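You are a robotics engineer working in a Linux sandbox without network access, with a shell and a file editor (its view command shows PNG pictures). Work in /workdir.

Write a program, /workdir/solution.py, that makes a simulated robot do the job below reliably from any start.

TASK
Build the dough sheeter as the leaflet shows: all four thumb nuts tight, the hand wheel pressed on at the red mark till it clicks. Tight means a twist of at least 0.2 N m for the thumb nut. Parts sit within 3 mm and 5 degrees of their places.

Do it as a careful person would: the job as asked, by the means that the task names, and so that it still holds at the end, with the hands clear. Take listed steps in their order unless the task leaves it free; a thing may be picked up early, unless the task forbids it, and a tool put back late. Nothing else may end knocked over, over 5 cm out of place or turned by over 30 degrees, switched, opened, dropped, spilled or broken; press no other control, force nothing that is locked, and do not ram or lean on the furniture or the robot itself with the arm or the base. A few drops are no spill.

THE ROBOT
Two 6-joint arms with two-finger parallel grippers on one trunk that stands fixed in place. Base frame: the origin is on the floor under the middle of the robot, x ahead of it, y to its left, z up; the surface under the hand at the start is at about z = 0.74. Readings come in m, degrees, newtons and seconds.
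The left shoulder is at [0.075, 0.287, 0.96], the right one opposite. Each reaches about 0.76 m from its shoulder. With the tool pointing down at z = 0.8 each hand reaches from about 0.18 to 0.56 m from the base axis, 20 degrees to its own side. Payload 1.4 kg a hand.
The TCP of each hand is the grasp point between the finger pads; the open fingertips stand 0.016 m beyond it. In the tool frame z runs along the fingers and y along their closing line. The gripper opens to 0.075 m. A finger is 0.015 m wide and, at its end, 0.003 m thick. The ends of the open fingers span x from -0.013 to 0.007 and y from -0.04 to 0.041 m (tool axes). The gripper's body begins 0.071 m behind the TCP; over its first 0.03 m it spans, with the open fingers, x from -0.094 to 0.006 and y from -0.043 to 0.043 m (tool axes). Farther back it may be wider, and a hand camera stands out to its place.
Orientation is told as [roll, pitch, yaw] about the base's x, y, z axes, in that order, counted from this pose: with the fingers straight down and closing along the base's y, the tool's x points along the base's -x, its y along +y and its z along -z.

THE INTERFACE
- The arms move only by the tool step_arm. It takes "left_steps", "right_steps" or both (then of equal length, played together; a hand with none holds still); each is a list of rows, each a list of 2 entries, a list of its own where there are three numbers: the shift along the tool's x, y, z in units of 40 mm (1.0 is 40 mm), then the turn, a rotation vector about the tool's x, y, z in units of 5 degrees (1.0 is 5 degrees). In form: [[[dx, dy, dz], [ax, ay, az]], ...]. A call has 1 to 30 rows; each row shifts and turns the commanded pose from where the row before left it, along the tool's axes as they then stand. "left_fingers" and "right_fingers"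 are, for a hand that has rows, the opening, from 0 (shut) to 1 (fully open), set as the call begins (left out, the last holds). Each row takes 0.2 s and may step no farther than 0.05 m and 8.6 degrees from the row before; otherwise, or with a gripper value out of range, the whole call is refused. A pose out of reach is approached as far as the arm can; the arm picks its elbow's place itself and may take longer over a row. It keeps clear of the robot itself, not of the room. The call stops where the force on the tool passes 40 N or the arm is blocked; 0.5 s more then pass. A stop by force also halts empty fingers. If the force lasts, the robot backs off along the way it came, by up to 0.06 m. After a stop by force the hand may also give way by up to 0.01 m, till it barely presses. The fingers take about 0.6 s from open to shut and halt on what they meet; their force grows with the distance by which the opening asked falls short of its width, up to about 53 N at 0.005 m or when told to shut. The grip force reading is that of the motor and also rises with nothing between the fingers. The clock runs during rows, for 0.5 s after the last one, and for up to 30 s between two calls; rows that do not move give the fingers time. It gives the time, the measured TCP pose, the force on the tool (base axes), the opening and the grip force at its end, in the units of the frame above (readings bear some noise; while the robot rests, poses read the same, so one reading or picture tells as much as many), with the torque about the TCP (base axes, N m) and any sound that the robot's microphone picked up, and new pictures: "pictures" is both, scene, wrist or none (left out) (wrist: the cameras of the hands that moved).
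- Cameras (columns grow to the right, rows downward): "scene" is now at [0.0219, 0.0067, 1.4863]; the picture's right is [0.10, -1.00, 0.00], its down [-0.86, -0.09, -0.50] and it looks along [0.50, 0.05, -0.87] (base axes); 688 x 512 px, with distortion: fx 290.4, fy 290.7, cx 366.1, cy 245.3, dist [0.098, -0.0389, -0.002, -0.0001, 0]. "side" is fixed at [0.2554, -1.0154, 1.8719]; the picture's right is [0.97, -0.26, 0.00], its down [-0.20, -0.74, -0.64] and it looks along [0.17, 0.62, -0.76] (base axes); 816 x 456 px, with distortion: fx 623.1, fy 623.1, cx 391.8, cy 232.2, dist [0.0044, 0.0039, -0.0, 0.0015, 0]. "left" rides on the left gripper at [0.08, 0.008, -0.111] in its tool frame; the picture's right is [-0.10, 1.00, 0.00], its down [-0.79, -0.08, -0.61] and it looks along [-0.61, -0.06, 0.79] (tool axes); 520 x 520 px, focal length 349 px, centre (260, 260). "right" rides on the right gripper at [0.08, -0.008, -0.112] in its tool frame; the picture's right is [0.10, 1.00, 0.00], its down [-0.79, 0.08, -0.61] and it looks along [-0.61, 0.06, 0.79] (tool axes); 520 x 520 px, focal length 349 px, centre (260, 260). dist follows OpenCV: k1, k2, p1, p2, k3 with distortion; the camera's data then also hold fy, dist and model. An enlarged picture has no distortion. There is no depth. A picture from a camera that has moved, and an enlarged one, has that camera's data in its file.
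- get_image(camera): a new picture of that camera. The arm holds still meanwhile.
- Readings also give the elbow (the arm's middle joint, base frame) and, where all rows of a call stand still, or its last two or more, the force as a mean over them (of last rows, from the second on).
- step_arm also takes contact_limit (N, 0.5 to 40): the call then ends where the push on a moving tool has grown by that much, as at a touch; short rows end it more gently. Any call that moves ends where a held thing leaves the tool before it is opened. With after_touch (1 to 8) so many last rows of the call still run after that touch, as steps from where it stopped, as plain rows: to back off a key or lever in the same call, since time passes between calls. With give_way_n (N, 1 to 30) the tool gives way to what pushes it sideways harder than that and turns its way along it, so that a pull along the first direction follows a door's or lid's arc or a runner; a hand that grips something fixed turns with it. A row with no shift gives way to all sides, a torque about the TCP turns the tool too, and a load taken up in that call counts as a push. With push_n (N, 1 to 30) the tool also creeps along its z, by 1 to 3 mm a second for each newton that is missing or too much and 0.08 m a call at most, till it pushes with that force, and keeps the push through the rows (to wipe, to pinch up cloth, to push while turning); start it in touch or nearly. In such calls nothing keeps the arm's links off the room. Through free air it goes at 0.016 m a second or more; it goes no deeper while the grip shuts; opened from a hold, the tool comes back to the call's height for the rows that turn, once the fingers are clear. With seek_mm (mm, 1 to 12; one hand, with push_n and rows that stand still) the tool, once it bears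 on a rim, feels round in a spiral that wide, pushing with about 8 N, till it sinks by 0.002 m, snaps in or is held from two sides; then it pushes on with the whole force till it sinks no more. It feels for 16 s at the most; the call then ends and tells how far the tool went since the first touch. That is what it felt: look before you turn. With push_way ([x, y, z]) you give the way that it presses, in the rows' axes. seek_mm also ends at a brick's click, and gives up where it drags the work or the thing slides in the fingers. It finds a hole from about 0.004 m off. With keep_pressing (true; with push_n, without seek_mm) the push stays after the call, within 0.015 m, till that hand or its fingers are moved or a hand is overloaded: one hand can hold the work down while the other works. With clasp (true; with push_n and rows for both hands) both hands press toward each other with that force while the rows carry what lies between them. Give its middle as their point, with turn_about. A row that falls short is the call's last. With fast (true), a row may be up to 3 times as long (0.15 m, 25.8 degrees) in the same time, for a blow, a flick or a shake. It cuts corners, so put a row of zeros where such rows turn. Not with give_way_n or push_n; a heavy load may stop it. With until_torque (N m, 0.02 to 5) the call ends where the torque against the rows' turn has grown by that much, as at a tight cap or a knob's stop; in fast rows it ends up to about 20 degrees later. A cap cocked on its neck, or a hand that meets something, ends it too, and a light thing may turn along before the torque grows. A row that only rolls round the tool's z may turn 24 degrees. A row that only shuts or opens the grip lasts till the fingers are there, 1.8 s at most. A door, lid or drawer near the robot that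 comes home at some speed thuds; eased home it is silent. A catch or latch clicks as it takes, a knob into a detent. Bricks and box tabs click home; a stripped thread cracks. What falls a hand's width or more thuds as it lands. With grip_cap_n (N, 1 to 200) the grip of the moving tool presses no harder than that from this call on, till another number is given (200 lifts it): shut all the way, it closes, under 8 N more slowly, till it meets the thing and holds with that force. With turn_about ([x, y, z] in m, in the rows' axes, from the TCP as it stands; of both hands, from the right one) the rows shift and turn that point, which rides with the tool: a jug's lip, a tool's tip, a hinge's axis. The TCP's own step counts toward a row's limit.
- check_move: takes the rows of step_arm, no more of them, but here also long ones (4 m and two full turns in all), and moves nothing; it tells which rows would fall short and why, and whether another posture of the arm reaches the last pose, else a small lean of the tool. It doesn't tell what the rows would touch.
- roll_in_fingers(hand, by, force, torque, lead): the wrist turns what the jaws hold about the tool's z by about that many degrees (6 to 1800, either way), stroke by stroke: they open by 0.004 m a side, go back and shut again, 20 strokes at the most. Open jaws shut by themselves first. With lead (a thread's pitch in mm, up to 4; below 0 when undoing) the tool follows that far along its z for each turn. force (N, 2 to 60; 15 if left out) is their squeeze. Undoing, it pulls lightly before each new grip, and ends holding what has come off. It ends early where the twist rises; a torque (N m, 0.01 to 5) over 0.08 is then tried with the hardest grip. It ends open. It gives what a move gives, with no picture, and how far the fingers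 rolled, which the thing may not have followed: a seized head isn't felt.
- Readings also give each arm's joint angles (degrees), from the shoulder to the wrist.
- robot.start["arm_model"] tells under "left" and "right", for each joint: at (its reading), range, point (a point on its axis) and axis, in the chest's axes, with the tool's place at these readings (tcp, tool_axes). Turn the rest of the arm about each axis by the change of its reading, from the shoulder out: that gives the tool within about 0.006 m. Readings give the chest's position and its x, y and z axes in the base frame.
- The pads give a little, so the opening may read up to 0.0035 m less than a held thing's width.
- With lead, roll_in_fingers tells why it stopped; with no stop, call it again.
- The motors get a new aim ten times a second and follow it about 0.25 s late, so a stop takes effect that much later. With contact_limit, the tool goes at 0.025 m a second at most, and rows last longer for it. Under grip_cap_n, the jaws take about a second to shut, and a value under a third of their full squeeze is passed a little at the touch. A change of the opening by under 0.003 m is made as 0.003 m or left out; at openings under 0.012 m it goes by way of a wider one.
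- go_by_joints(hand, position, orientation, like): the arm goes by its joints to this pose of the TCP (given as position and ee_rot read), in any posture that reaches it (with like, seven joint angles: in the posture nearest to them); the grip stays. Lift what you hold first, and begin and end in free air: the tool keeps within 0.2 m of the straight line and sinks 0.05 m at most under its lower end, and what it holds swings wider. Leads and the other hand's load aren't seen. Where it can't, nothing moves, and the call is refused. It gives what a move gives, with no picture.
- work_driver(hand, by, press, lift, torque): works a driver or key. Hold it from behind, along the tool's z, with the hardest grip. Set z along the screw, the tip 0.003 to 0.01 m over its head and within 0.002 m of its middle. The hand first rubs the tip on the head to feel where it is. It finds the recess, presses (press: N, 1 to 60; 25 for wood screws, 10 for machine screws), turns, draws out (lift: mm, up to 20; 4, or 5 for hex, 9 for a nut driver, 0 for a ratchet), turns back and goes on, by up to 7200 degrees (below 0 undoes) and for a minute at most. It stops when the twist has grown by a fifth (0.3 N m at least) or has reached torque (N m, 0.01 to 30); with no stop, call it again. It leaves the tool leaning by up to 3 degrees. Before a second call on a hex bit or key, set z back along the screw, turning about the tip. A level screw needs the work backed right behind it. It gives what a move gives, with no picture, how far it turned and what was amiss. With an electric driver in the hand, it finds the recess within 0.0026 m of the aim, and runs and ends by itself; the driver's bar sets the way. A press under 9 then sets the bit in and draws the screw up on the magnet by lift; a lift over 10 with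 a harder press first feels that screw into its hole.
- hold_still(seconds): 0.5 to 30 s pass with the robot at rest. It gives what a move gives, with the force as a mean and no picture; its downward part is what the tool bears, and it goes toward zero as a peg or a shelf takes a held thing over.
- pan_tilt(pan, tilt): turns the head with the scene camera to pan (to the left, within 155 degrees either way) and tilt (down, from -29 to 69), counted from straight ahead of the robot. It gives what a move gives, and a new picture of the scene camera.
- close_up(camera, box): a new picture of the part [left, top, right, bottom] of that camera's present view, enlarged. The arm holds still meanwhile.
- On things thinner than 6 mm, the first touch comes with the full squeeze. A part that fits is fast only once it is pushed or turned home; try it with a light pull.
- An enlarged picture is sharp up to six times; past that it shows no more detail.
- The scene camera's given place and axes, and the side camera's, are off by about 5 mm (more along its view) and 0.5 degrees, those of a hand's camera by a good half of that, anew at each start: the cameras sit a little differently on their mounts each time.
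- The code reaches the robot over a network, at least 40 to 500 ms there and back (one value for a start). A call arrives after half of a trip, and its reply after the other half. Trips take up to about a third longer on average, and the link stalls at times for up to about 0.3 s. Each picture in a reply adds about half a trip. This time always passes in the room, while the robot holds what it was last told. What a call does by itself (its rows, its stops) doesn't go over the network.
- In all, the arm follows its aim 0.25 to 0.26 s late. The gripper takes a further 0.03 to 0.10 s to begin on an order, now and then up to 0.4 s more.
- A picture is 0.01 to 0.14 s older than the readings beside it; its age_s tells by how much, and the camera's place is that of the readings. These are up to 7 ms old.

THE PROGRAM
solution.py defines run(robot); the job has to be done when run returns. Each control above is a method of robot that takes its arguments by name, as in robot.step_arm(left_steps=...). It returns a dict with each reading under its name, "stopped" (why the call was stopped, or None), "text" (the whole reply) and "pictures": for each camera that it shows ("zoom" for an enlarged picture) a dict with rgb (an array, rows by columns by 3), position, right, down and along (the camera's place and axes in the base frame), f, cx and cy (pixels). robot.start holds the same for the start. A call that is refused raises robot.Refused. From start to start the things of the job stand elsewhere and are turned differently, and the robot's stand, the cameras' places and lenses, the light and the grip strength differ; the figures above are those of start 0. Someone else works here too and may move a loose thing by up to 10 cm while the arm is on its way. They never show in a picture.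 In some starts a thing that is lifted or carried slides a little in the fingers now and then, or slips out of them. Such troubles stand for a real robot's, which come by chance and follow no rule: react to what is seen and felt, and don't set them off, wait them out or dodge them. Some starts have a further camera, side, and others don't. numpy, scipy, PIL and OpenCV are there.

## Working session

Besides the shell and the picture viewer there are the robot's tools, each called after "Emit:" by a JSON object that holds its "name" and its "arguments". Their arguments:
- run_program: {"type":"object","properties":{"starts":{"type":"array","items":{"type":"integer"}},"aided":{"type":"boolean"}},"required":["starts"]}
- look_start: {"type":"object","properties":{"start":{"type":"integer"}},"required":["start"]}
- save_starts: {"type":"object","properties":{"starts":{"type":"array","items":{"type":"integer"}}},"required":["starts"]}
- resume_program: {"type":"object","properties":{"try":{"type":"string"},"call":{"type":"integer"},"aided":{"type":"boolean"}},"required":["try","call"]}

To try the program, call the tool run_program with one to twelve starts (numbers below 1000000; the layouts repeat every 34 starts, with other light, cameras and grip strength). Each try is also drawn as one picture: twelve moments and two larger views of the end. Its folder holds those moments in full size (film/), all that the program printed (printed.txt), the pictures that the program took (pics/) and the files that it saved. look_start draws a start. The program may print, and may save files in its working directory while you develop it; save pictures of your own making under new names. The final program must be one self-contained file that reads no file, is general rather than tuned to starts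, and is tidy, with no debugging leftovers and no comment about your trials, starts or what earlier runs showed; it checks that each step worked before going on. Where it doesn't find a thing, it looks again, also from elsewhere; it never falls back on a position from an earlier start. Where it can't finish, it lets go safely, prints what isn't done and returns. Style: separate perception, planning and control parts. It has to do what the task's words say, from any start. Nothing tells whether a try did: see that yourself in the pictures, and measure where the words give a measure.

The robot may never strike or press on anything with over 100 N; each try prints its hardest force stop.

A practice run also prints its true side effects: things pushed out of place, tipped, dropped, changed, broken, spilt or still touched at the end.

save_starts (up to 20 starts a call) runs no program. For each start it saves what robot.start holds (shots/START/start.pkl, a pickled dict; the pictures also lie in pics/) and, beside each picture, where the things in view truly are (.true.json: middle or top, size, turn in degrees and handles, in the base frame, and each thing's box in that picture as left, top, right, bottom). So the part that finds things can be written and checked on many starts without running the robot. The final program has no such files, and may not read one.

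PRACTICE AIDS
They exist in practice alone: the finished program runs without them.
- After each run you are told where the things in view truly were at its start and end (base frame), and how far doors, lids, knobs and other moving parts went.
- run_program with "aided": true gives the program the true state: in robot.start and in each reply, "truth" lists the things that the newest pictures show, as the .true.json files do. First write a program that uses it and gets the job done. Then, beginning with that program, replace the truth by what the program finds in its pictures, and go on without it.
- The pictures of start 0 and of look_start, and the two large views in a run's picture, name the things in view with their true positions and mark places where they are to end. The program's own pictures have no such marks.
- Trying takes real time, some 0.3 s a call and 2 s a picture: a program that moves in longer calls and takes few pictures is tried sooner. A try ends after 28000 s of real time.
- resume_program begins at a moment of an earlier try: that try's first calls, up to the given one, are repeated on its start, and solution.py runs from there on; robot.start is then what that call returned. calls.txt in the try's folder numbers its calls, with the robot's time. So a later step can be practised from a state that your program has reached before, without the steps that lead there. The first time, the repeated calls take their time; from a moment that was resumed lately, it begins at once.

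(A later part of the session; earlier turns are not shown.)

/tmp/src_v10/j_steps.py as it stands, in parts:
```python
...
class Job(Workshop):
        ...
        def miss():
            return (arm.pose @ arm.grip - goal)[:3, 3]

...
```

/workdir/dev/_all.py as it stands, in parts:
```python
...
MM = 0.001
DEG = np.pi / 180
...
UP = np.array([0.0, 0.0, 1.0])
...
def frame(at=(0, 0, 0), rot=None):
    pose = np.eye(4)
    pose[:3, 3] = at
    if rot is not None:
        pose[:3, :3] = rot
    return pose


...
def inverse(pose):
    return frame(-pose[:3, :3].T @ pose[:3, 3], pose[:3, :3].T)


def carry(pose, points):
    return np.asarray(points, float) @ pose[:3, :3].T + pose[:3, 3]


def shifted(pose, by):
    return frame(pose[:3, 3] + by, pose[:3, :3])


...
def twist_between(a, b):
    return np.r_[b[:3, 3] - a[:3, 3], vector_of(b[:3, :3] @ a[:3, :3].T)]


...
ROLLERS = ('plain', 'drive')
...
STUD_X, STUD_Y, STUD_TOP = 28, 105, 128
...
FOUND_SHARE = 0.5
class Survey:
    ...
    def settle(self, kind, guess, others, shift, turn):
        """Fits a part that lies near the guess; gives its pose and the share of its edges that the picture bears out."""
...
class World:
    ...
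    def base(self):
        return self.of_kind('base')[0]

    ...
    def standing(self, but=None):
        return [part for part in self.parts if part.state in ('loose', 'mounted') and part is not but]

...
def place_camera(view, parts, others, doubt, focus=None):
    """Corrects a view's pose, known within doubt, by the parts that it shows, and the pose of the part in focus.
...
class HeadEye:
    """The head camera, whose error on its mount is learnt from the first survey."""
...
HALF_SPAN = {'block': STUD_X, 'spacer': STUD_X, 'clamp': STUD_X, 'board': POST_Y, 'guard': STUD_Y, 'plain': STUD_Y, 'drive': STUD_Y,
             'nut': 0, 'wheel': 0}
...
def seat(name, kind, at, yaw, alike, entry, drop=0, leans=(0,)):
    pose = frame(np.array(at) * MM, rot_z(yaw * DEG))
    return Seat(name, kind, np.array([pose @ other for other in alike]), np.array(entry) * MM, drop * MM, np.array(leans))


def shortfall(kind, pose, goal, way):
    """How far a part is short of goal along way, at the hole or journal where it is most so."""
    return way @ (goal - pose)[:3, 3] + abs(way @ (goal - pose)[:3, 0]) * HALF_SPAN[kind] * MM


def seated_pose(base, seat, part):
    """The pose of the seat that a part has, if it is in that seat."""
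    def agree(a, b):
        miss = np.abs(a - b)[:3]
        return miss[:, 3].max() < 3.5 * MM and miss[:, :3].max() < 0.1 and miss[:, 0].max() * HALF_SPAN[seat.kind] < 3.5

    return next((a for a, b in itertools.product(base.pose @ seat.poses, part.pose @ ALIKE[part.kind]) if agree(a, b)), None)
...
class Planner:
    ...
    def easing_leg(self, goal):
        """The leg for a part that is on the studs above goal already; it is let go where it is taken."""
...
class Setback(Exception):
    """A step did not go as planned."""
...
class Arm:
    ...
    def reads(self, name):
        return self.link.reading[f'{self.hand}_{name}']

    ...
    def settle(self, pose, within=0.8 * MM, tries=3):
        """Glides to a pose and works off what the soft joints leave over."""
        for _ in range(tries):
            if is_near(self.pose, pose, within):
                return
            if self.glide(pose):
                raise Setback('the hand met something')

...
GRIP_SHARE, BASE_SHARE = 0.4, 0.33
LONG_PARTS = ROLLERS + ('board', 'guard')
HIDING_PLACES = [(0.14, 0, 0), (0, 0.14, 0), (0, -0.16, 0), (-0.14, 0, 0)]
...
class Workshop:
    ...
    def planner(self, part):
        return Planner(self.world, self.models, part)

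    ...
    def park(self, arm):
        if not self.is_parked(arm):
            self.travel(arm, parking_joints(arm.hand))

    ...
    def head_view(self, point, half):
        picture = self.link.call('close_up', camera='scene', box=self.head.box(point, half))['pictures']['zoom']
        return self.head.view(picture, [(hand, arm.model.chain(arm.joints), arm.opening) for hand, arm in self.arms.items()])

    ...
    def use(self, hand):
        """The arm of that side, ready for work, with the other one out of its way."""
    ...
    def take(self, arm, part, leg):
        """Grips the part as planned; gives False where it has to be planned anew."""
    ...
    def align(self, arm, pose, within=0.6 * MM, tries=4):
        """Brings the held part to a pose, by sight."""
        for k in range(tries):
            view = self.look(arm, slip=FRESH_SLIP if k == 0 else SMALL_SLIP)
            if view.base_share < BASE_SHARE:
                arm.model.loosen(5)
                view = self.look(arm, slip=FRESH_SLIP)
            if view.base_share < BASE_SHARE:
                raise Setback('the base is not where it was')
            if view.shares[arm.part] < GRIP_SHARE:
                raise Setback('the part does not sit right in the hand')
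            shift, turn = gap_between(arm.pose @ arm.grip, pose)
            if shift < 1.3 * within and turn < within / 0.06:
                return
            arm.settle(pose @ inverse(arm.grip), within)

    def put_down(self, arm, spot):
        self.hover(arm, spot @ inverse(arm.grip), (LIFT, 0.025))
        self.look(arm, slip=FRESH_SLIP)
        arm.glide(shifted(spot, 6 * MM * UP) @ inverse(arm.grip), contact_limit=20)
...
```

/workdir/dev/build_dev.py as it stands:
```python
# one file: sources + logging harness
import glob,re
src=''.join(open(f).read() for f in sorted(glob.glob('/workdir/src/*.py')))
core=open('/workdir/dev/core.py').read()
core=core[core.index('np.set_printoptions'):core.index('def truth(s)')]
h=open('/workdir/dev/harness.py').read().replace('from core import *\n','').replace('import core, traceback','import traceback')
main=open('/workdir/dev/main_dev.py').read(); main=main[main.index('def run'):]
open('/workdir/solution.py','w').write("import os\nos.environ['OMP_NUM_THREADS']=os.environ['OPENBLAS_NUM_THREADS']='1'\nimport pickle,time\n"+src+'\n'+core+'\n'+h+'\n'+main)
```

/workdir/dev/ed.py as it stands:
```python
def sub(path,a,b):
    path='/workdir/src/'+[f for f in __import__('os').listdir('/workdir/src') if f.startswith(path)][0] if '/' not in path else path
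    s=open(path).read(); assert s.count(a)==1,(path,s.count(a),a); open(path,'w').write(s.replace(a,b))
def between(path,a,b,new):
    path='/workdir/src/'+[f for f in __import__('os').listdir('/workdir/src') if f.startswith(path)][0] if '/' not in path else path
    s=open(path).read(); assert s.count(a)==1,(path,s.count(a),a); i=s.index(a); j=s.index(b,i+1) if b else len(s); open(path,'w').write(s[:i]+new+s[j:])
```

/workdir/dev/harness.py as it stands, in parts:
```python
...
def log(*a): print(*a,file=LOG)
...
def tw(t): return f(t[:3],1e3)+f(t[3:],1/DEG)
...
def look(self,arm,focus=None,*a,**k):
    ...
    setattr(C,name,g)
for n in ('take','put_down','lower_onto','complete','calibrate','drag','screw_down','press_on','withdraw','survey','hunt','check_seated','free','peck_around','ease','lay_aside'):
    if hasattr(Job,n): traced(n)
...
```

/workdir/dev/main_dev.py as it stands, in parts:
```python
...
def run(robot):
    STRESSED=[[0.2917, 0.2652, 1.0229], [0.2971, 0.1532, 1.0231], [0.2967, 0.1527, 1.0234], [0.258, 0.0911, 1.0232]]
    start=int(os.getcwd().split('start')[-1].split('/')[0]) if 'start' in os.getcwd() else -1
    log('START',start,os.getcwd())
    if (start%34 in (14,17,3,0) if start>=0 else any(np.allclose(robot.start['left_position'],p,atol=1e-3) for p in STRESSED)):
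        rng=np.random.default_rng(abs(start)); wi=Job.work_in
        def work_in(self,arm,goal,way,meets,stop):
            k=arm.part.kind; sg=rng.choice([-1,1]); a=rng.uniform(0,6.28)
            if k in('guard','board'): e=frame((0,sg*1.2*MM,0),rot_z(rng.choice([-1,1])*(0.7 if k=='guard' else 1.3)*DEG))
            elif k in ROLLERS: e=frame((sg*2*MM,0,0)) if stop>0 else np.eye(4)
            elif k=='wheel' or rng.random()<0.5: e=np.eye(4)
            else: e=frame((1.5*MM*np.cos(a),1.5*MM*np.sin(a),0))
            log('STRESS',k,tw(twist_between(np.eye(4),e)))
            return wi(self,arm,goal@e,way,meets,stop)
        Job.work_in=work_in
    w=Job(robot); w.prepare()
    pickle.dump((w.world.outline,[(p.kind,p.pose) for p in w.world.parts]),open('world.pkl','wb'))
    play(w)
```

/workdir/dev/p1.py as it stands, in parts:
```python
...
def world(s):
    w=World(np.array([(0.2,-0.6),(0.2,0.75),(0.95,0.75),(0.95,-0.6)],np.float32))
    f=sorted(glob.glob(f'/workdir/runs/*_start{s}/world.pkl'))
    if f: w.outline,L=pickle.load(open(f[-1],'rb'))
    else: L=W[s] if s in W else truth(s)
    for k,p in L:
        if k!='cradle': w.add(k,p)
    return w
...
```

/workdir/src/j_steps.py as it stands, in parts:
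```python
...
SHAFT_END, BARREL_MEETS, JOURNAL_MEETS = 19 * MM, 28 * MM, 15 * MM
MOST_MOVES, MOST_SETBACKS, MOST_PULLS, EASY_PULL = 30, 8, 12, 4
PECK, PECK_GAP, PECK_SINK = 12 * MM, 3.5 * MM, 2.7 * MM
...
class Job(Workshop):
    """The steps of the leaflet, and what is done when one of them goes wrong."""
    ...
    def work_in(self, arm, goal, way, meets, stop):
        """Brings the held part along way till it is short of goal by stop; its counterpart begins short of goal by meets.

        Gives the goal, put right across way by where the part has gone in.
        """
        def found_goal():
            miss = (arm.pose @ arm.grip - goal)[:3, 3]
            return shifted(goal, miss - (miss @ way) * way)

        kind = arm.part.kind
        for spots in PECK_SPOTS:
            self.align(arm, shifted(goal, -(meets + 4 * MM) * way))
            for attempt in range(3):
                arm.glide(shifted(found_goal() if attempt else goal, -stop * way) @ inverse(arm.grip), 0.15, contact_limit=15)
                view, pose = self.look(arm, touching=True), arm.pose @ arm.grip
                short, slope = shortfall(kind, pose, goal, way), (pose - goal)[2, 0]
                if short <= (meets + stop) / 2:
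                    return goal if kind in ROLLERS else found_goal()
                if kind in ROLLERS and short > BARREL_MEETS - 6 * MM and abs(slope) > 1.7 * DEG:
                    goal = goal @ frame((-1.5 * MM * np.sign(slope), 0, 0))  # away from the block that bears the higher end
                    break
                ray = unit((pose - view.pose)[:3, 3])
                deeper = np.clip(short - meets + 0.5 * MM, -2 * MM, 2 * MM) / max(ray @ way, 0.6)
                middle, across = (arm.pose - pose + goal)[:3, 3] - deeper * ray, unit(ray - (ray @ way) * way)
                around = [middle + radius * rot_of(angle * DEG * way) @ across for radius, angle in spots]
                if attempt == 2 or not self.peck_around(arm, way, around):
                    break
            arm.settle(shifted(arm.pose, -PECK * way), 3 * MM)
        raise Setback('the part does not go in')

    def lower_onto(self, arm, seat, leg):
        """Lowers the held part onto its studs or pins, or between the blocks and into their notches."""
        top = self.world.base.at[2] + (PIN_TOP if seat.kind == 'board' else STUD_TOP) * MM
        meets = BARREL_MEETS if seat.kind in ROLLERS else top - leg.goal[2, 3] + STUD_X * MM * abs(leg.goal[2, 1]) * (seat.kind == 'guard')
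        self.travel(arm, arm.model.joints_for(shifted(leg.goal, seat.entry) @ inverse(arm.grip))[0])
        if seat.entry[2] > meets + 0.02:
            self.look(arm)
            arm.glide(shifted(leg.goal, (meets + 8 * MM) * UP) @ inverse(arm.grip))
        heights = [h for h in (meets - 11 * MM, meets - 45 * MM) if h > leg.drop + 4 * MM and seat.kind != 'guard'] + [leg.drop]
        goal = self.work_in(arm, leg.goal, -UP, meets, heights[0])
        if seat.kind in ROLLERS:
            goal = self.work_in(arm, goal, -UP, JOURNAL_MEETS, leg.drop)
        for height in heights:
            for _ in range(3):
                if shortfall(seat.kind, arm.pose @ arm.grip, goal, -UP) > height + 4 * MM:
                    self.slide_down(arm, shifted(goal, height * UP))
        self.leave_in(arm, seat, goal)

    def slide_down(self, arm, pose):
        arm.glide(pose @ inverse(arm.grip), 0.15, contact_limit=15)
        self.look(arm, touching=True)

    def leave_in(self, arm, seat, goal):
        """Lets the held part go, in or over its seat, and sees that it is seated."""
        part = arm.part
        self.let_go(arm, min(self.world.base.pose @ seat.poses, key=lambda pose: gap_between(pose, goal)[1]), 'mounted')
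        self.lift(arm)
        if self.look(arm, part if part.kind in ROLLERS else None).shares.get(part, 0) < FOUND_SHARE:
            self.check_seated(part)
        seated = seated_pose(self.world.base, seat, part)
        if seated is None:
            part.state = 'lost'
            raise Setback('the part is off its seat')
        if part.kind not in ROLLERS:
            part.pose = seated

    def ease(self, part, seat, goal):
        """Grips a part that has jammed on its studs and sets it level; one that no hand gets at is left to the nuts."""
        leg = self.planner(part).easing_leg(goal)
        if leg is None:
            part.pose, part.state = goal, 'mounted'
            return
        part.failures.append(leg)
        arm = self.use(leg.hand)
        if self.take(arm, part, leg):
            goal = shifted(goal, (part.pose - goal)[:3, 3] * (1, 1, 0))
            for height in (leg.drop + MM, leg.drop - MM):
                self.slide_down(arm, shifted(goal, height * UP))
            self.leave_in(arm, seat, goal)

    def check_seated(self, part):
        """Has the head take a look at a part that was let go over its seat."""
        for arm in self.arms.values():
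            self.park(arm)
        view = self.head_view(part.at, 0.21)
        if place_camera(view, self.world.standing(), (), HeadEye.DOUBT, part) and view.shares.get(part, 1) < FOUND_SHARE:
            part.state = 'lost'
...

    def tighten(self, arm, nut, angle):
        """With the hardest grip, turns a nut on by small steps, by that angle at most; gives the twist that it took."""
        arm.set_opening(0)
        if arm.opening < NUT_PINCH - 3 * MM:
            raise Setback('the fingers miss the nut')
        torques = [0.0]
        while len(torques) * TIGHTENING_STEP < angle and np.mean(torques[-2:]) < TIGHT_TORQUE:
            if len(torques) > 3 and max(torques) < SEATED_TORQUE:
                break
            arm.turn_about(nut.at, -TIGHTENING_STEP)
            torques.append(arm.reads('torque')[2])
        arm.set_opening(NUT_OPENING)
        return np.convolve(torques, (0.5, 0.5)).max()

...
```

```bash
cd /workdir; cp -r src /tmp/src_v10b; cd dev; cat > e41.py <<'E'
from ed import *
sub('j_',"MOST_MOVES, MOST_SETBACKS,","TIPPING_TORQUE, SEATED_SHARE = 0.2, 0.6\nMOST_MOVES, MOST_SETBACKS,")
sub('j_','''                short, slope = shortfall(kind, pose, goal, way), (pose - goal)[2, 0]
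''','''                short = shortfall(kind, pose, goal, way)
''')
sub('j_','''                if kind in ROLLERS and short > BARREL_MEETS - 6 * MM and abs(slope) > 1.7 * DEG:
                    goal = goal @ frame((-1.5 * MM * np.sign(slope), 0, 0))  # away from the block that bears the higher end
                    break
''','')
sub('j_','''    def lower_onto(self''','''    def pass_blocks(self, arm, goal):
        """Lowers the held roller's barrel in between the blocks; gives the goal, moved away from a block that bore an end."""
        for _ in range(4):
            self.align(arm, shifted(goal, (BARREL_MEETS + 4 * MM) * UP))
            idle = np.array(arm.reads('torque'))
            self.slide_down(arm, shifted(goal, (BARREL_MEETS - 11 * MM) * UP))
            tipping = (arm.reads('torque') - idle) @ np.cross(goal[:3, 0], UP) / TIPPING_TORQUE
            if abs(tipping) < 1 and shortfall(arm.part.kind, arm.pose @ arm.grip, goal, -UP) < BARREL_MEETS - 5.5 * MM:
                return goal
            goal = goal @ frame((-1.5 * MM * np.clip(2 * tipping, -1, 1), 0, 0))
            arm.settle(shifted(arm.pose, PECK * UP), 3 * MM)
        raise Setback('the roller does not go in between the blocks')

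    def lower_onto(self''')
sub('j_','''        goal = self.work_in(arm, leg.goal, -UP, meets, heights[0])
        if seat.kind in ROLLERS:
            goal = self.work_in(arm, goal, -UP, JOURNAL_MEETS, leg.drop)
''','''        if seat.kind in ROLLERS:
            goal = self.work_in(arm, self.pass_blocks(arm, leg.goal), -UP, JOURNAL_MEETS, leg.drop)
        else:
            goal = self.work_in(arm, leg.goal, -UP, meets, heights[0])
''')
between('j_','''        if self.look(arm, part if part.kind in ROLLERS else None)''','''    def ease(self''','''        if part.kind in ROLLERS:
            there = self.look(arm, part).shares.get(part, 0) > FOUND_SHARE or self.head_bears_out(part)
        else:
            there = self.look(arm).shares.get(part, 0) > SEATED_SHARE
        seated = seated_pose(self.world.base, seat, part)
        if not there or seated is None:
            part.state = 'lost'
            raise Setback('the part is not seen in its seat')
        if part.kind not in ROLLERS:
            part.pose = seated

    def head_bears_out(self, part):
        """Tells whether the head sees nothing against a part's being where it is thought to be."""
        for arm in self.arms.values():
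            self.park(arm)
        view = self.head_view(part.at, 0.21)
        return not place_camera(view, self.world.standing(), (), HeadEye.DOUBT, part) or view.shares.get(part, 1) > FOUND_SHARE

''')
between('j_','''    def ease(self''','''    def tighten(self''','''    def ease(self, part, seat, goal):
        """Grips a part that has jammed on its studs and sets it level and clear of the rollers' ends.

        One that no hand gets at is left to the nuts.
        """
        leg = self.planner(part).easing_leg(goal)
        if leg is None:
            part.pose, part.state = goal, 'mounted'
            return
        part.failures.append(leg)
        arm = self.use(leg.hand)
        if self.take(arm, part, leg):
            offset = carry(part.pose, part.shape.middle) - carry(goal, part.shape.middle)
            outward = (goal[:3, 3] - self.world.base.at) / (STUD_Y * MM)
            goal = shifted(goal, (offset + 2 * MM * outward) * (1, 1, 0))
            for height in (leg.drop + MM, leg.drop - 3 * MM):
                self.slide_down(arm, shifted(goal, height * UP))
            self.leave_in(arm, seat, goal)

''')
sub('g_','''        return miss[:, 3].max() < 3.5 * MM and miss[:, :3].max() < 0.1 and miss[:, 0].max() * HALF_SPAN[seat.kind] < 3.5
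''','''        near = miss[:, 3].max() < 3.5 * MM and miss[:, :3].max() < 0.1 and miss[:, 0].max() * HALF_SPAN[seat.kind] < 3.5
        return near and shortfall(seat.kind, b, a, -UP) < 4.5 * MM
''')
sub('i_','''            arm.settle(pose @ inverse(arm.grip), within)

    def put_down''','''            arm.settle(pose @ inverse(arm.grip), within)
            if np.linalg.norm(arm.reads('torque')) > FREE_TORQUE or np.linalg.norm(arm.reads('wrist_force')) > FREE_FORCE:
                raise Setback('the part has caught on something')

    def put_down''')
sub('i_',"LONG_PARTS =","FREE_FORCE, FREE_TORQUE = 20, 0.9\nLONG_PARTS =")
sub('i_','"""Brings the held part to a pose, by sight."""','"""Brings the held part to a pose in free air, by sight."""')
sub('/workdir/dev/harness.py',"'check_seated'","'head_bears_out','pass_blocks'")
sub('/workdir/dev/main_dev.py',"            elif k in ROLLERS: e=frame((sg*2*MM,0,0)) if stop>0 else np.eye(4)\n","            elif k in ROLLERS: e=frame((sg*3*MM,0,0)) if k=='plain' or rng.random()<0.7 else np.eye(4)\n")
sub('/workdir/dev/main_dev.py',"        Job.work_in=work_in\n","        Job.work_in=work_in; pb=Job.pass_blocks\n        def pass_blocks(self,arm,goal):\n            e=frame((rng.choice([-1,1])*2*MM,0,0)); log('STRESS pass',tw(twist_between(np.eye(4),e))); g=pb(self,arm,goal@e); return goal if rng.random()<2 else g\n        Job.pass_blocks=pass_blocks\n")
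E
python3 e41.py; cd ..; sed -n 60,125p src/j_steps.py; cat src/ee_hunt.py
```

```text
        """Lowers the held roller's barrel in between the blocks; gives the goal, moved away from a block that bore an end."""
        for _ in range(4):
            self.align(arm, shifted(goal, (BARREL_MEETS + 4 * MM) * UP))
            idle = np.array(arm.reads('torque'))
            self.slide_down(arm, shifted(goal, (BARREL_MEETS - 11 * MM) * UP))
            tipping = (arm.reads('torque') - idle) @ np.cross(goal[:3, 0], UP) / TIPPING_TORQUE
            if abs(tipping) < 1 and shortfall(arm.part.kind, arm.pose @ arm.grip, goal, -UP) < BARREL_MEETS - 5.5 * MM:
                return goal
            goal = goal @ frame((-1.5 * MM * np.clip(2 * tipping, -1, 1), 0, 0))
            arm.settle(shifted(arm.pose, PECK * UP), 3 * MM)
        raise Setback('the roller does not go in between the blocks')

    def lower_onto(self, arm, seat, leg):
        """Lowers the held part onto its studs or pins, or between the blocks and into their notches."""
        top = self.world.base.at[2] + (PIN_TOP if seat.kind == 'board' else STUD_TOP) * MM
        meets = BARREL_MEETS if seat.kind in ROLLERS else top - leg.goal[2, 3] + STUD_X * MM * abs(leg.goal[2, 1]) * (seat.kind == 'guard')
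        self.travel(arm, arm.model.joints_for(shifted(leg.goal, seat.entry) @ inverse(arm.grip))[0])
        if seat.entry[2] > meets + 0.02:
            self.look(arm)
            arm.glide(shifted(leg.goal, (meets + 8 * MM) * UP) @ inverse(arm.grip))
        heights = [h for h in (meets - 11 * MM, meets - 45 * MM) if h > leg.drop + 4 * MM and seat.kind != 'guard'] + [leg.drop]
        if seat.kind in ROLLERS:
            goal = self.work_in(arm, self.pass_blocks(arm, leg.goal), -UP, JOURNAL_MEETS, leg.drop)
        else:
            goal = self.work_in(arm, leg.goal, -UP, meets, heights[0])
        for height in heights:
            for _ in range(3):
                if shortfall(seat.kind, arm.pose @ arm.grip, goal, -UP) > height + 4 * MM:
                    self.slide_down(arm, shifted(goal, height * UP))
        self.leave_in(arm, seat, goal)

    def slide_down(self, arm, pose):
        arm.glide(pose @ inverse(arm.grip), 0.15, contact_limit=15)
        self.look(arm, touching=True)

    def leave_in(self, arm, seat, goal):
        """Lets the held part go, in or over its seat, and sees that it is seated."""
        part = arm.part
        self.let_go(arm, min(self.world.base.pose @ seat.poses, key=lambda pose: gap_between(pose, goal)[1]), 'mounted')
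        self.lift(arm)
        if part.kind in ROLLERS:
            there = self.look(arm, part).shares.get(part, 0) > FOUND_SHARE or self.head_bears_out(part)
        else:
            there = self.look(arm).shares.get(part, 0) > SEATED_SHARE
        seated = seated_pose(self.world.base, seat, part)
        if not there or seated is None:
            part.state = 'lost'
            raise Setback('the part is not seen in its seat')
        if part.kind not in ROLLERS:
            part.pose = seated

    def head_bears_out(self, part):
        """Tells whether the head sees nothing against a part's being where it is thought to be."""
        for arm in self.arms.values():
            self.park(arm)
        view = self.head_view(part.at, 0.21)
        return not place_camera(view, self.world.standing(), (), HeadEye.DOUBT, part) or view.shares.get(part, 1) > FOUND_SHARE

    def ease(self, part, seat, goal):
        """Grips a part that has jammed on its studs and sets it level and clear of the rollers' ends.

        One that no hand gets at is left to the nuts.
        """
        leg = self.planner(part).easing_leg(goal)
        if leg is None:
            part.pose, part.state = goal, 'mounted'


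# ======================================================================================
# Perception: finding a part that may lie anywhere and any way up
# ======================================================================================

@functools.lru_cache(None)
def aspects(kind):
    """How a kind looks from directions some 15 degrees apart: a rotation that turns the direction onto -z, and the
    visible edges so turned, as points about the part's middle and tangents, with their whole length."""
    shape, found, seen = SHAPES[kind], [], np.zeros((1, 3))
    for k in np.arange(1000) + 0.5:
        way = rot_z(k * 2.39996) @ rot_y(np.arccos(1 - k / 500)) @ UP
        if (seen @ way).max() < np.cos(12 * DEG):
            seen = np.vstack([seen, ALIKE[kind][:, :3, :3] @ way])
            eye, rot = shape.middle + 0.5 * way, turn_between(way, -UP)
            points, tangents = shape.edges(eye)
            rows = np.flatnonzero(~shape.hides(eye, points) & (np.abs(tangents @ way) < 0.97))
            length = shape.spacing * np.sqrt(1 - (tangents[rows] @ way) ** 2).sum()
            rows = thinned(rows, 100)
            found.append((rot, (points[rows] - shape.middle) @ rot.T, tangents[rows] @ rot.T, length))
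    return found


# A guess at a part's pose: how well the pictures bear it out in all and from each place, and whence it was first seen.
Guess = collections.namedtuple('Guess', 'score shares pose eye')


class Hunt:
    """The search for one part, in pictures from more and more places."""

    def __init__(self, kind, last, known, hints):
        self.kind, self.shape, self.last, self.known = kind, SHAPES[kind], last, known
        self.surveys, self.guesses = [], [Guess(0, [], pose, None) for pose in hints]

    def middle(self, pose):
        return carry(pose, self.shape.middle)

    def remoteness(self, places):
        """0 near to where the part was last, 1 far from there."""
        return np.clip(np.linalg.norm(places - self.last[:2], axis=-1) / 0.2 - 0.75, 0, 1)

    def sunk(self, points, eye):
        """The shift along the line of sight that brings points from high up to where they bear on something."""
        ray = (points.mean(0) - eye) / (eye[2] - points[:, 2].mean())
        shifts = (points[:, 2].min() - TABLE_Z - np.linspace(0.13, 0, 66))[:, None] * ray
        cloud = (points + shifts[:, None]).reshape(-1, 3)
        inside = np.zeros(len(cloud), bool)
        for shape, pose in self.known:
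            local = carry(inverse(pose), cloud)
            near = np.flatnonzero(((local > shape.low) & (local < shape.high)).all(1))
            inside[near] |= shape.distance(local[near]) < -MM
        met = np.r_[inside.reshape(len(shifts), -1).mean(1) > 0.06, True]
        return shifts[max(np.argmax(met) - 1, 0)]

    def without(self, view, bodies, width):
        """The view, blind within width pixels of the edges of these known bodies."""
        mask = view.blind.astype(np.uint8)
        for column, row in np.rint(view.project(view.visible_edges(bodies, self.known, 8000)[0])).astype(int).tolist():
            cv2.circle(mask, (column, row), width, 1, -1)
        fresh = copy.copy(view)
        fresh.blind, fresh.maps = mask > 0, (None, None)
        return fresh

    def poses_near(self, view, point, count=10):
        """The poses about a point, of all orientations, whose edges fall best on the view's."""
        eye = view.pose[:3, 3]
        scale = view.f / np.linalg.norm(point - eye)
        maps = self.without(view, self.known, 2).edge_maps(2.5 * MM * scale)
        size = np.linalg.norm(self.shape.high - self.shape.low) / 2
        sight = turn_between(view.pose[:3, 2], unit(point - eye)) @ view.pose[:3, :3]
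        turns = sight @ turns_about(2, np.linspace(0, 2 * np.pi, max(24, int(2 * np.pi * size / (7 * MM))), endpoint=False))
        shifts = twist_grid(*[(min(0.6 * size, 24 * MM), 3 * MM)] * 2, *[None] * 4)[:, :3] @ sight.T
        steps = np.rint(view.project(point + shifts) - view.project(point)).astype(int)
        margin = np.abs(steps).max() + 1
        maps = np.pad(maps, ((0, 0), (2 * margin,) * 2, (2 * margin,) * 2))
        results = []
        for rot, points, tangents, length in aspects(self.kind):
            points = point + points @ turns.transpose(0, 2, 1)
            pixels = view.project(points)
            along = view.project(points + 1e-4 * tangents @ turns.transpose(0, 2, 1)) - pixels
            way = np.rint(np.arctan2(along[..., 1], along[..., 0]) / np.pi * 12 + 6).astype(int) % 12
            column, row = np.moveaxis(np.clip(np.rint(pixels), -margin, view.size + margin - 1).astype(int) + 2 * margin, -1, 0)
            cells = np.ravel_multi_index((way, row, column), maps.shape)
            scores = maps.ravel()[cells[:, None] + (steps @ (1, maps.shape[2]))[:, None]].mean(2) * np.sqrt(length)
            for turn in np.argsort(-scores.max(1))[:3]:
                pose = frame(point + shifts[scores[turn].argmax()], turns[turn] @ rot) @ frame(-self.shape.middle)
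                results.append((scores[turn].max(), pose))
        return self.distinct([pose for _, pose in sorted(results, key=lambda result: -result[0])], count, 20 * DEG)

    def distinct(self, poses, count, angle):
        """The first few of the poses that differ from each other by more than an angle, or a like distance."""
        chosen = []
        for pose in poses:
            alike = (pose @ ALIKE[self.kind])[:, :3, :3]
            if len(chosen) < count and all(np.linalg.norm(self.middle(pose) - self.middle(other)) > 0.03 * angle
                                           or (alike * other[:3, :3]).sum((1, 2)).max() < 1 + 2 * np.cos(angle) for other in chosen):
                chosen.append(pose)
        return chosen

    def views_of(self, pose, surveys):
        return [survey.best_view(self.middle(pose)) for survey in surveys]

    def fitted(self, pose, views, others):
        pivot = frame(self.middle(pose))
        return fit_edges(views, [(self.shape, pose)], others, pivot, [0.008] * 3 + [0.25] * 3, spreads=(6, 4, 2.5, 1.5)).motion @ pose

    def weighed(self, pose, eye, surveys):
        bodies = [(self.shape, pose)]
        hits, counts, whole = np.transpose([(*np.ravel(view.agreement(bodies, self.known)), len(view.outline_of(bodies, ())[0]))
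                                            for view in self.views_of(pose, surveys)])
        sunken = max(TABLE_Z - 4 * MM - carry(pose, self.shape.sparse_skin)[:, 2].min(), 0)
        doubt = 0.45 + sunken / 0.03 + 0.25 * self.remoteness(self.middle(pose)[:2])
        return Guess((hits - doubt * counts).sum(), np.where(counts > np.maximum(0.35 * whole, 20), hits / (counts + 5), np.nan), pose, eye)

    def seen_in(self, survey):
        """Guesses from the pictures of one place, at the stains of the part's colour."""
        guesses, stain = [], survey.stain(LOOKS[self.kind].colour, self.known)
        stain *= 1 - 0.5 * self.remoteness(survey.place_of(np.moveaxis(np.indices(stain.shape), 0, -1), 0.02))
        for cell, _ in survey.patches(stain, self.kind, 3):
            point = np.r_[survey.place_of(cell, 0.02), TABLE_Z + 0.02]
            point += self.sunk(point + 10 * MM * BALL, survey.eye)
            view = survey.best_view(point)
            for pose in self.poses_near(view, point):
                for others in ((), self.known):
                    pose = shifted(pose, self.sunk(carry(pose, thinned(self.shape.sparse_skin, 120)), survey.eye))
                    pose = self.fitted(pose, [view], others)
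                guesses.append(self.weighed(pose, survey.eye, [survey]))
        return self.best_of(guesses, 8)

    def best_of(self, guesses, count):
        guesses = sorted(guesses, key=lambda guess: -guess.score)
        poses = self.distinct([guess.pose for guess in guesses], count, 8 * DEG)
        return [guess for guess in guesses if any(guess.pose is pose for pose in poses)]

    def look_through(self, survey):
        """Takes in the pictures from one more place, but for the known parts of the same kind in them.

        Each guess is slid along its line of sight to suit the other places.
        """
        survey, twins = copy.copy(survey), [body for body in self.known if body[0] is self.shape]
        survey.views = [self.without(view, twins, 3) for view in survey.views]
        self.surveys.append(survey)
        results = []
        for guess in self.guesses + self.seen_in(survey):
            starts = [guess.pose]
            if guess.eye is not None:
                middle = self.middle(guess.pose)
                slides = np.outer(np.arange(-60, 61, 3) * MM, np.r_[unit(middle - guess.eye), 0, 0, 0])
                for view in self.views_of(guess.pose, [other for other in self.surveys if other.eye is not guess.eye]):
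                    starts += [shifted(guess.pose, twist[:3]) for twist in search_twist(view, [(self.shape, guess.pose)], (), frame(middle), slides, 4, 1)]
            for pose in self.distinct(starts, 3, 8 * DEG):
                results.append(self.weighed(self.fitted(pose, self.views_of(pose, self.surveys), self.known), guess.eye, self.surveys))
        self.guesses = self.best_of(results, 10)

    def lead(self):
        """The best guess that more pictures speak for than against."""
        return next((guess for guess in self.guesses if guess.score > 12 and np.sum(guess.shares > 0.5) > np.sum(guess.shares < 0.33)), None)

    def found(self):
        lead = self.lead()
        return lead is not None and np.sum(lead.shares > 0.5) > 1
```

```bash
cd /workdir; python3 dev/build_dev.py; python3 -c "import ast;ast.parse(open('solution.py').read())"; tail -22 solution.py; nproc
```

```text
def run(robot):
    STRESSED=[[0.2917, 0.2652, 1.0229], [0.2971, 0.1532, 1.0231], [0.2967, 0.1527, 1.0234], [0.258, 0.0911, 1.0232]]
    start=int(os.getcwd().split('start')[-1].split('/')[0]) if 'start' in os.getcwd() else -1
    log('START',start,os.getcwd())
    if (start%34 in (14,17,3,0) if start>=0 else any(np.allclose(robot.start['left_position'],p,atol=1e-3) for p in STRESSED)):
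        rng=np.random.default_rng(abs(start)); wi=Job.work_in
        def work_in(self,arm,goal,way,meets,stop):
            k=arm.part.kind; sg=rng.choice([-1,1]); a=rng.uniform(0,6.28)
            if k in('guard','board'): e=frame((0,sg*1.2*MM,0),rot_z(rng.choice([-1,1])*(0.7 if k=='guard' else 1.3)*DEG))
            elif k in ROLLERS: e=frame((sg*3*MM,0,0)) if k=='plain' or rng.random()<0.7 else np.eye(4)
            elif k=='wheel' or rng.random()<0.5: e=np.eye(4)
            else: e=frame((1.5*MM*np.cos(a),1.5*MM*np.sin(a),0))
            log('STRESS',k,tw(twist_between(np.eye(4),e)))
            return wi(self,arm,goal@e,way,meets,stop)
        Job.work_in=work_in; pb=Job.pass_blocks
        def pass_blocks(self,arm,goal):
            e=frame((rng.choice([-1,1])*2*MM,0,0)); log('STRESS pass',tw(twist_between(np.eye(4),e))); g=pb(self,arm,goal@e); return goal if rng.random()<2 else g
        Job.pass_blocks=pass_blocks
    w=Job(robot); w.prepare()
    pickle.dump((w.world.outline,[(p.kind,p.pose) for p in w.world.parts]),open('world.pkl','wb'))
    play(w)
2
```

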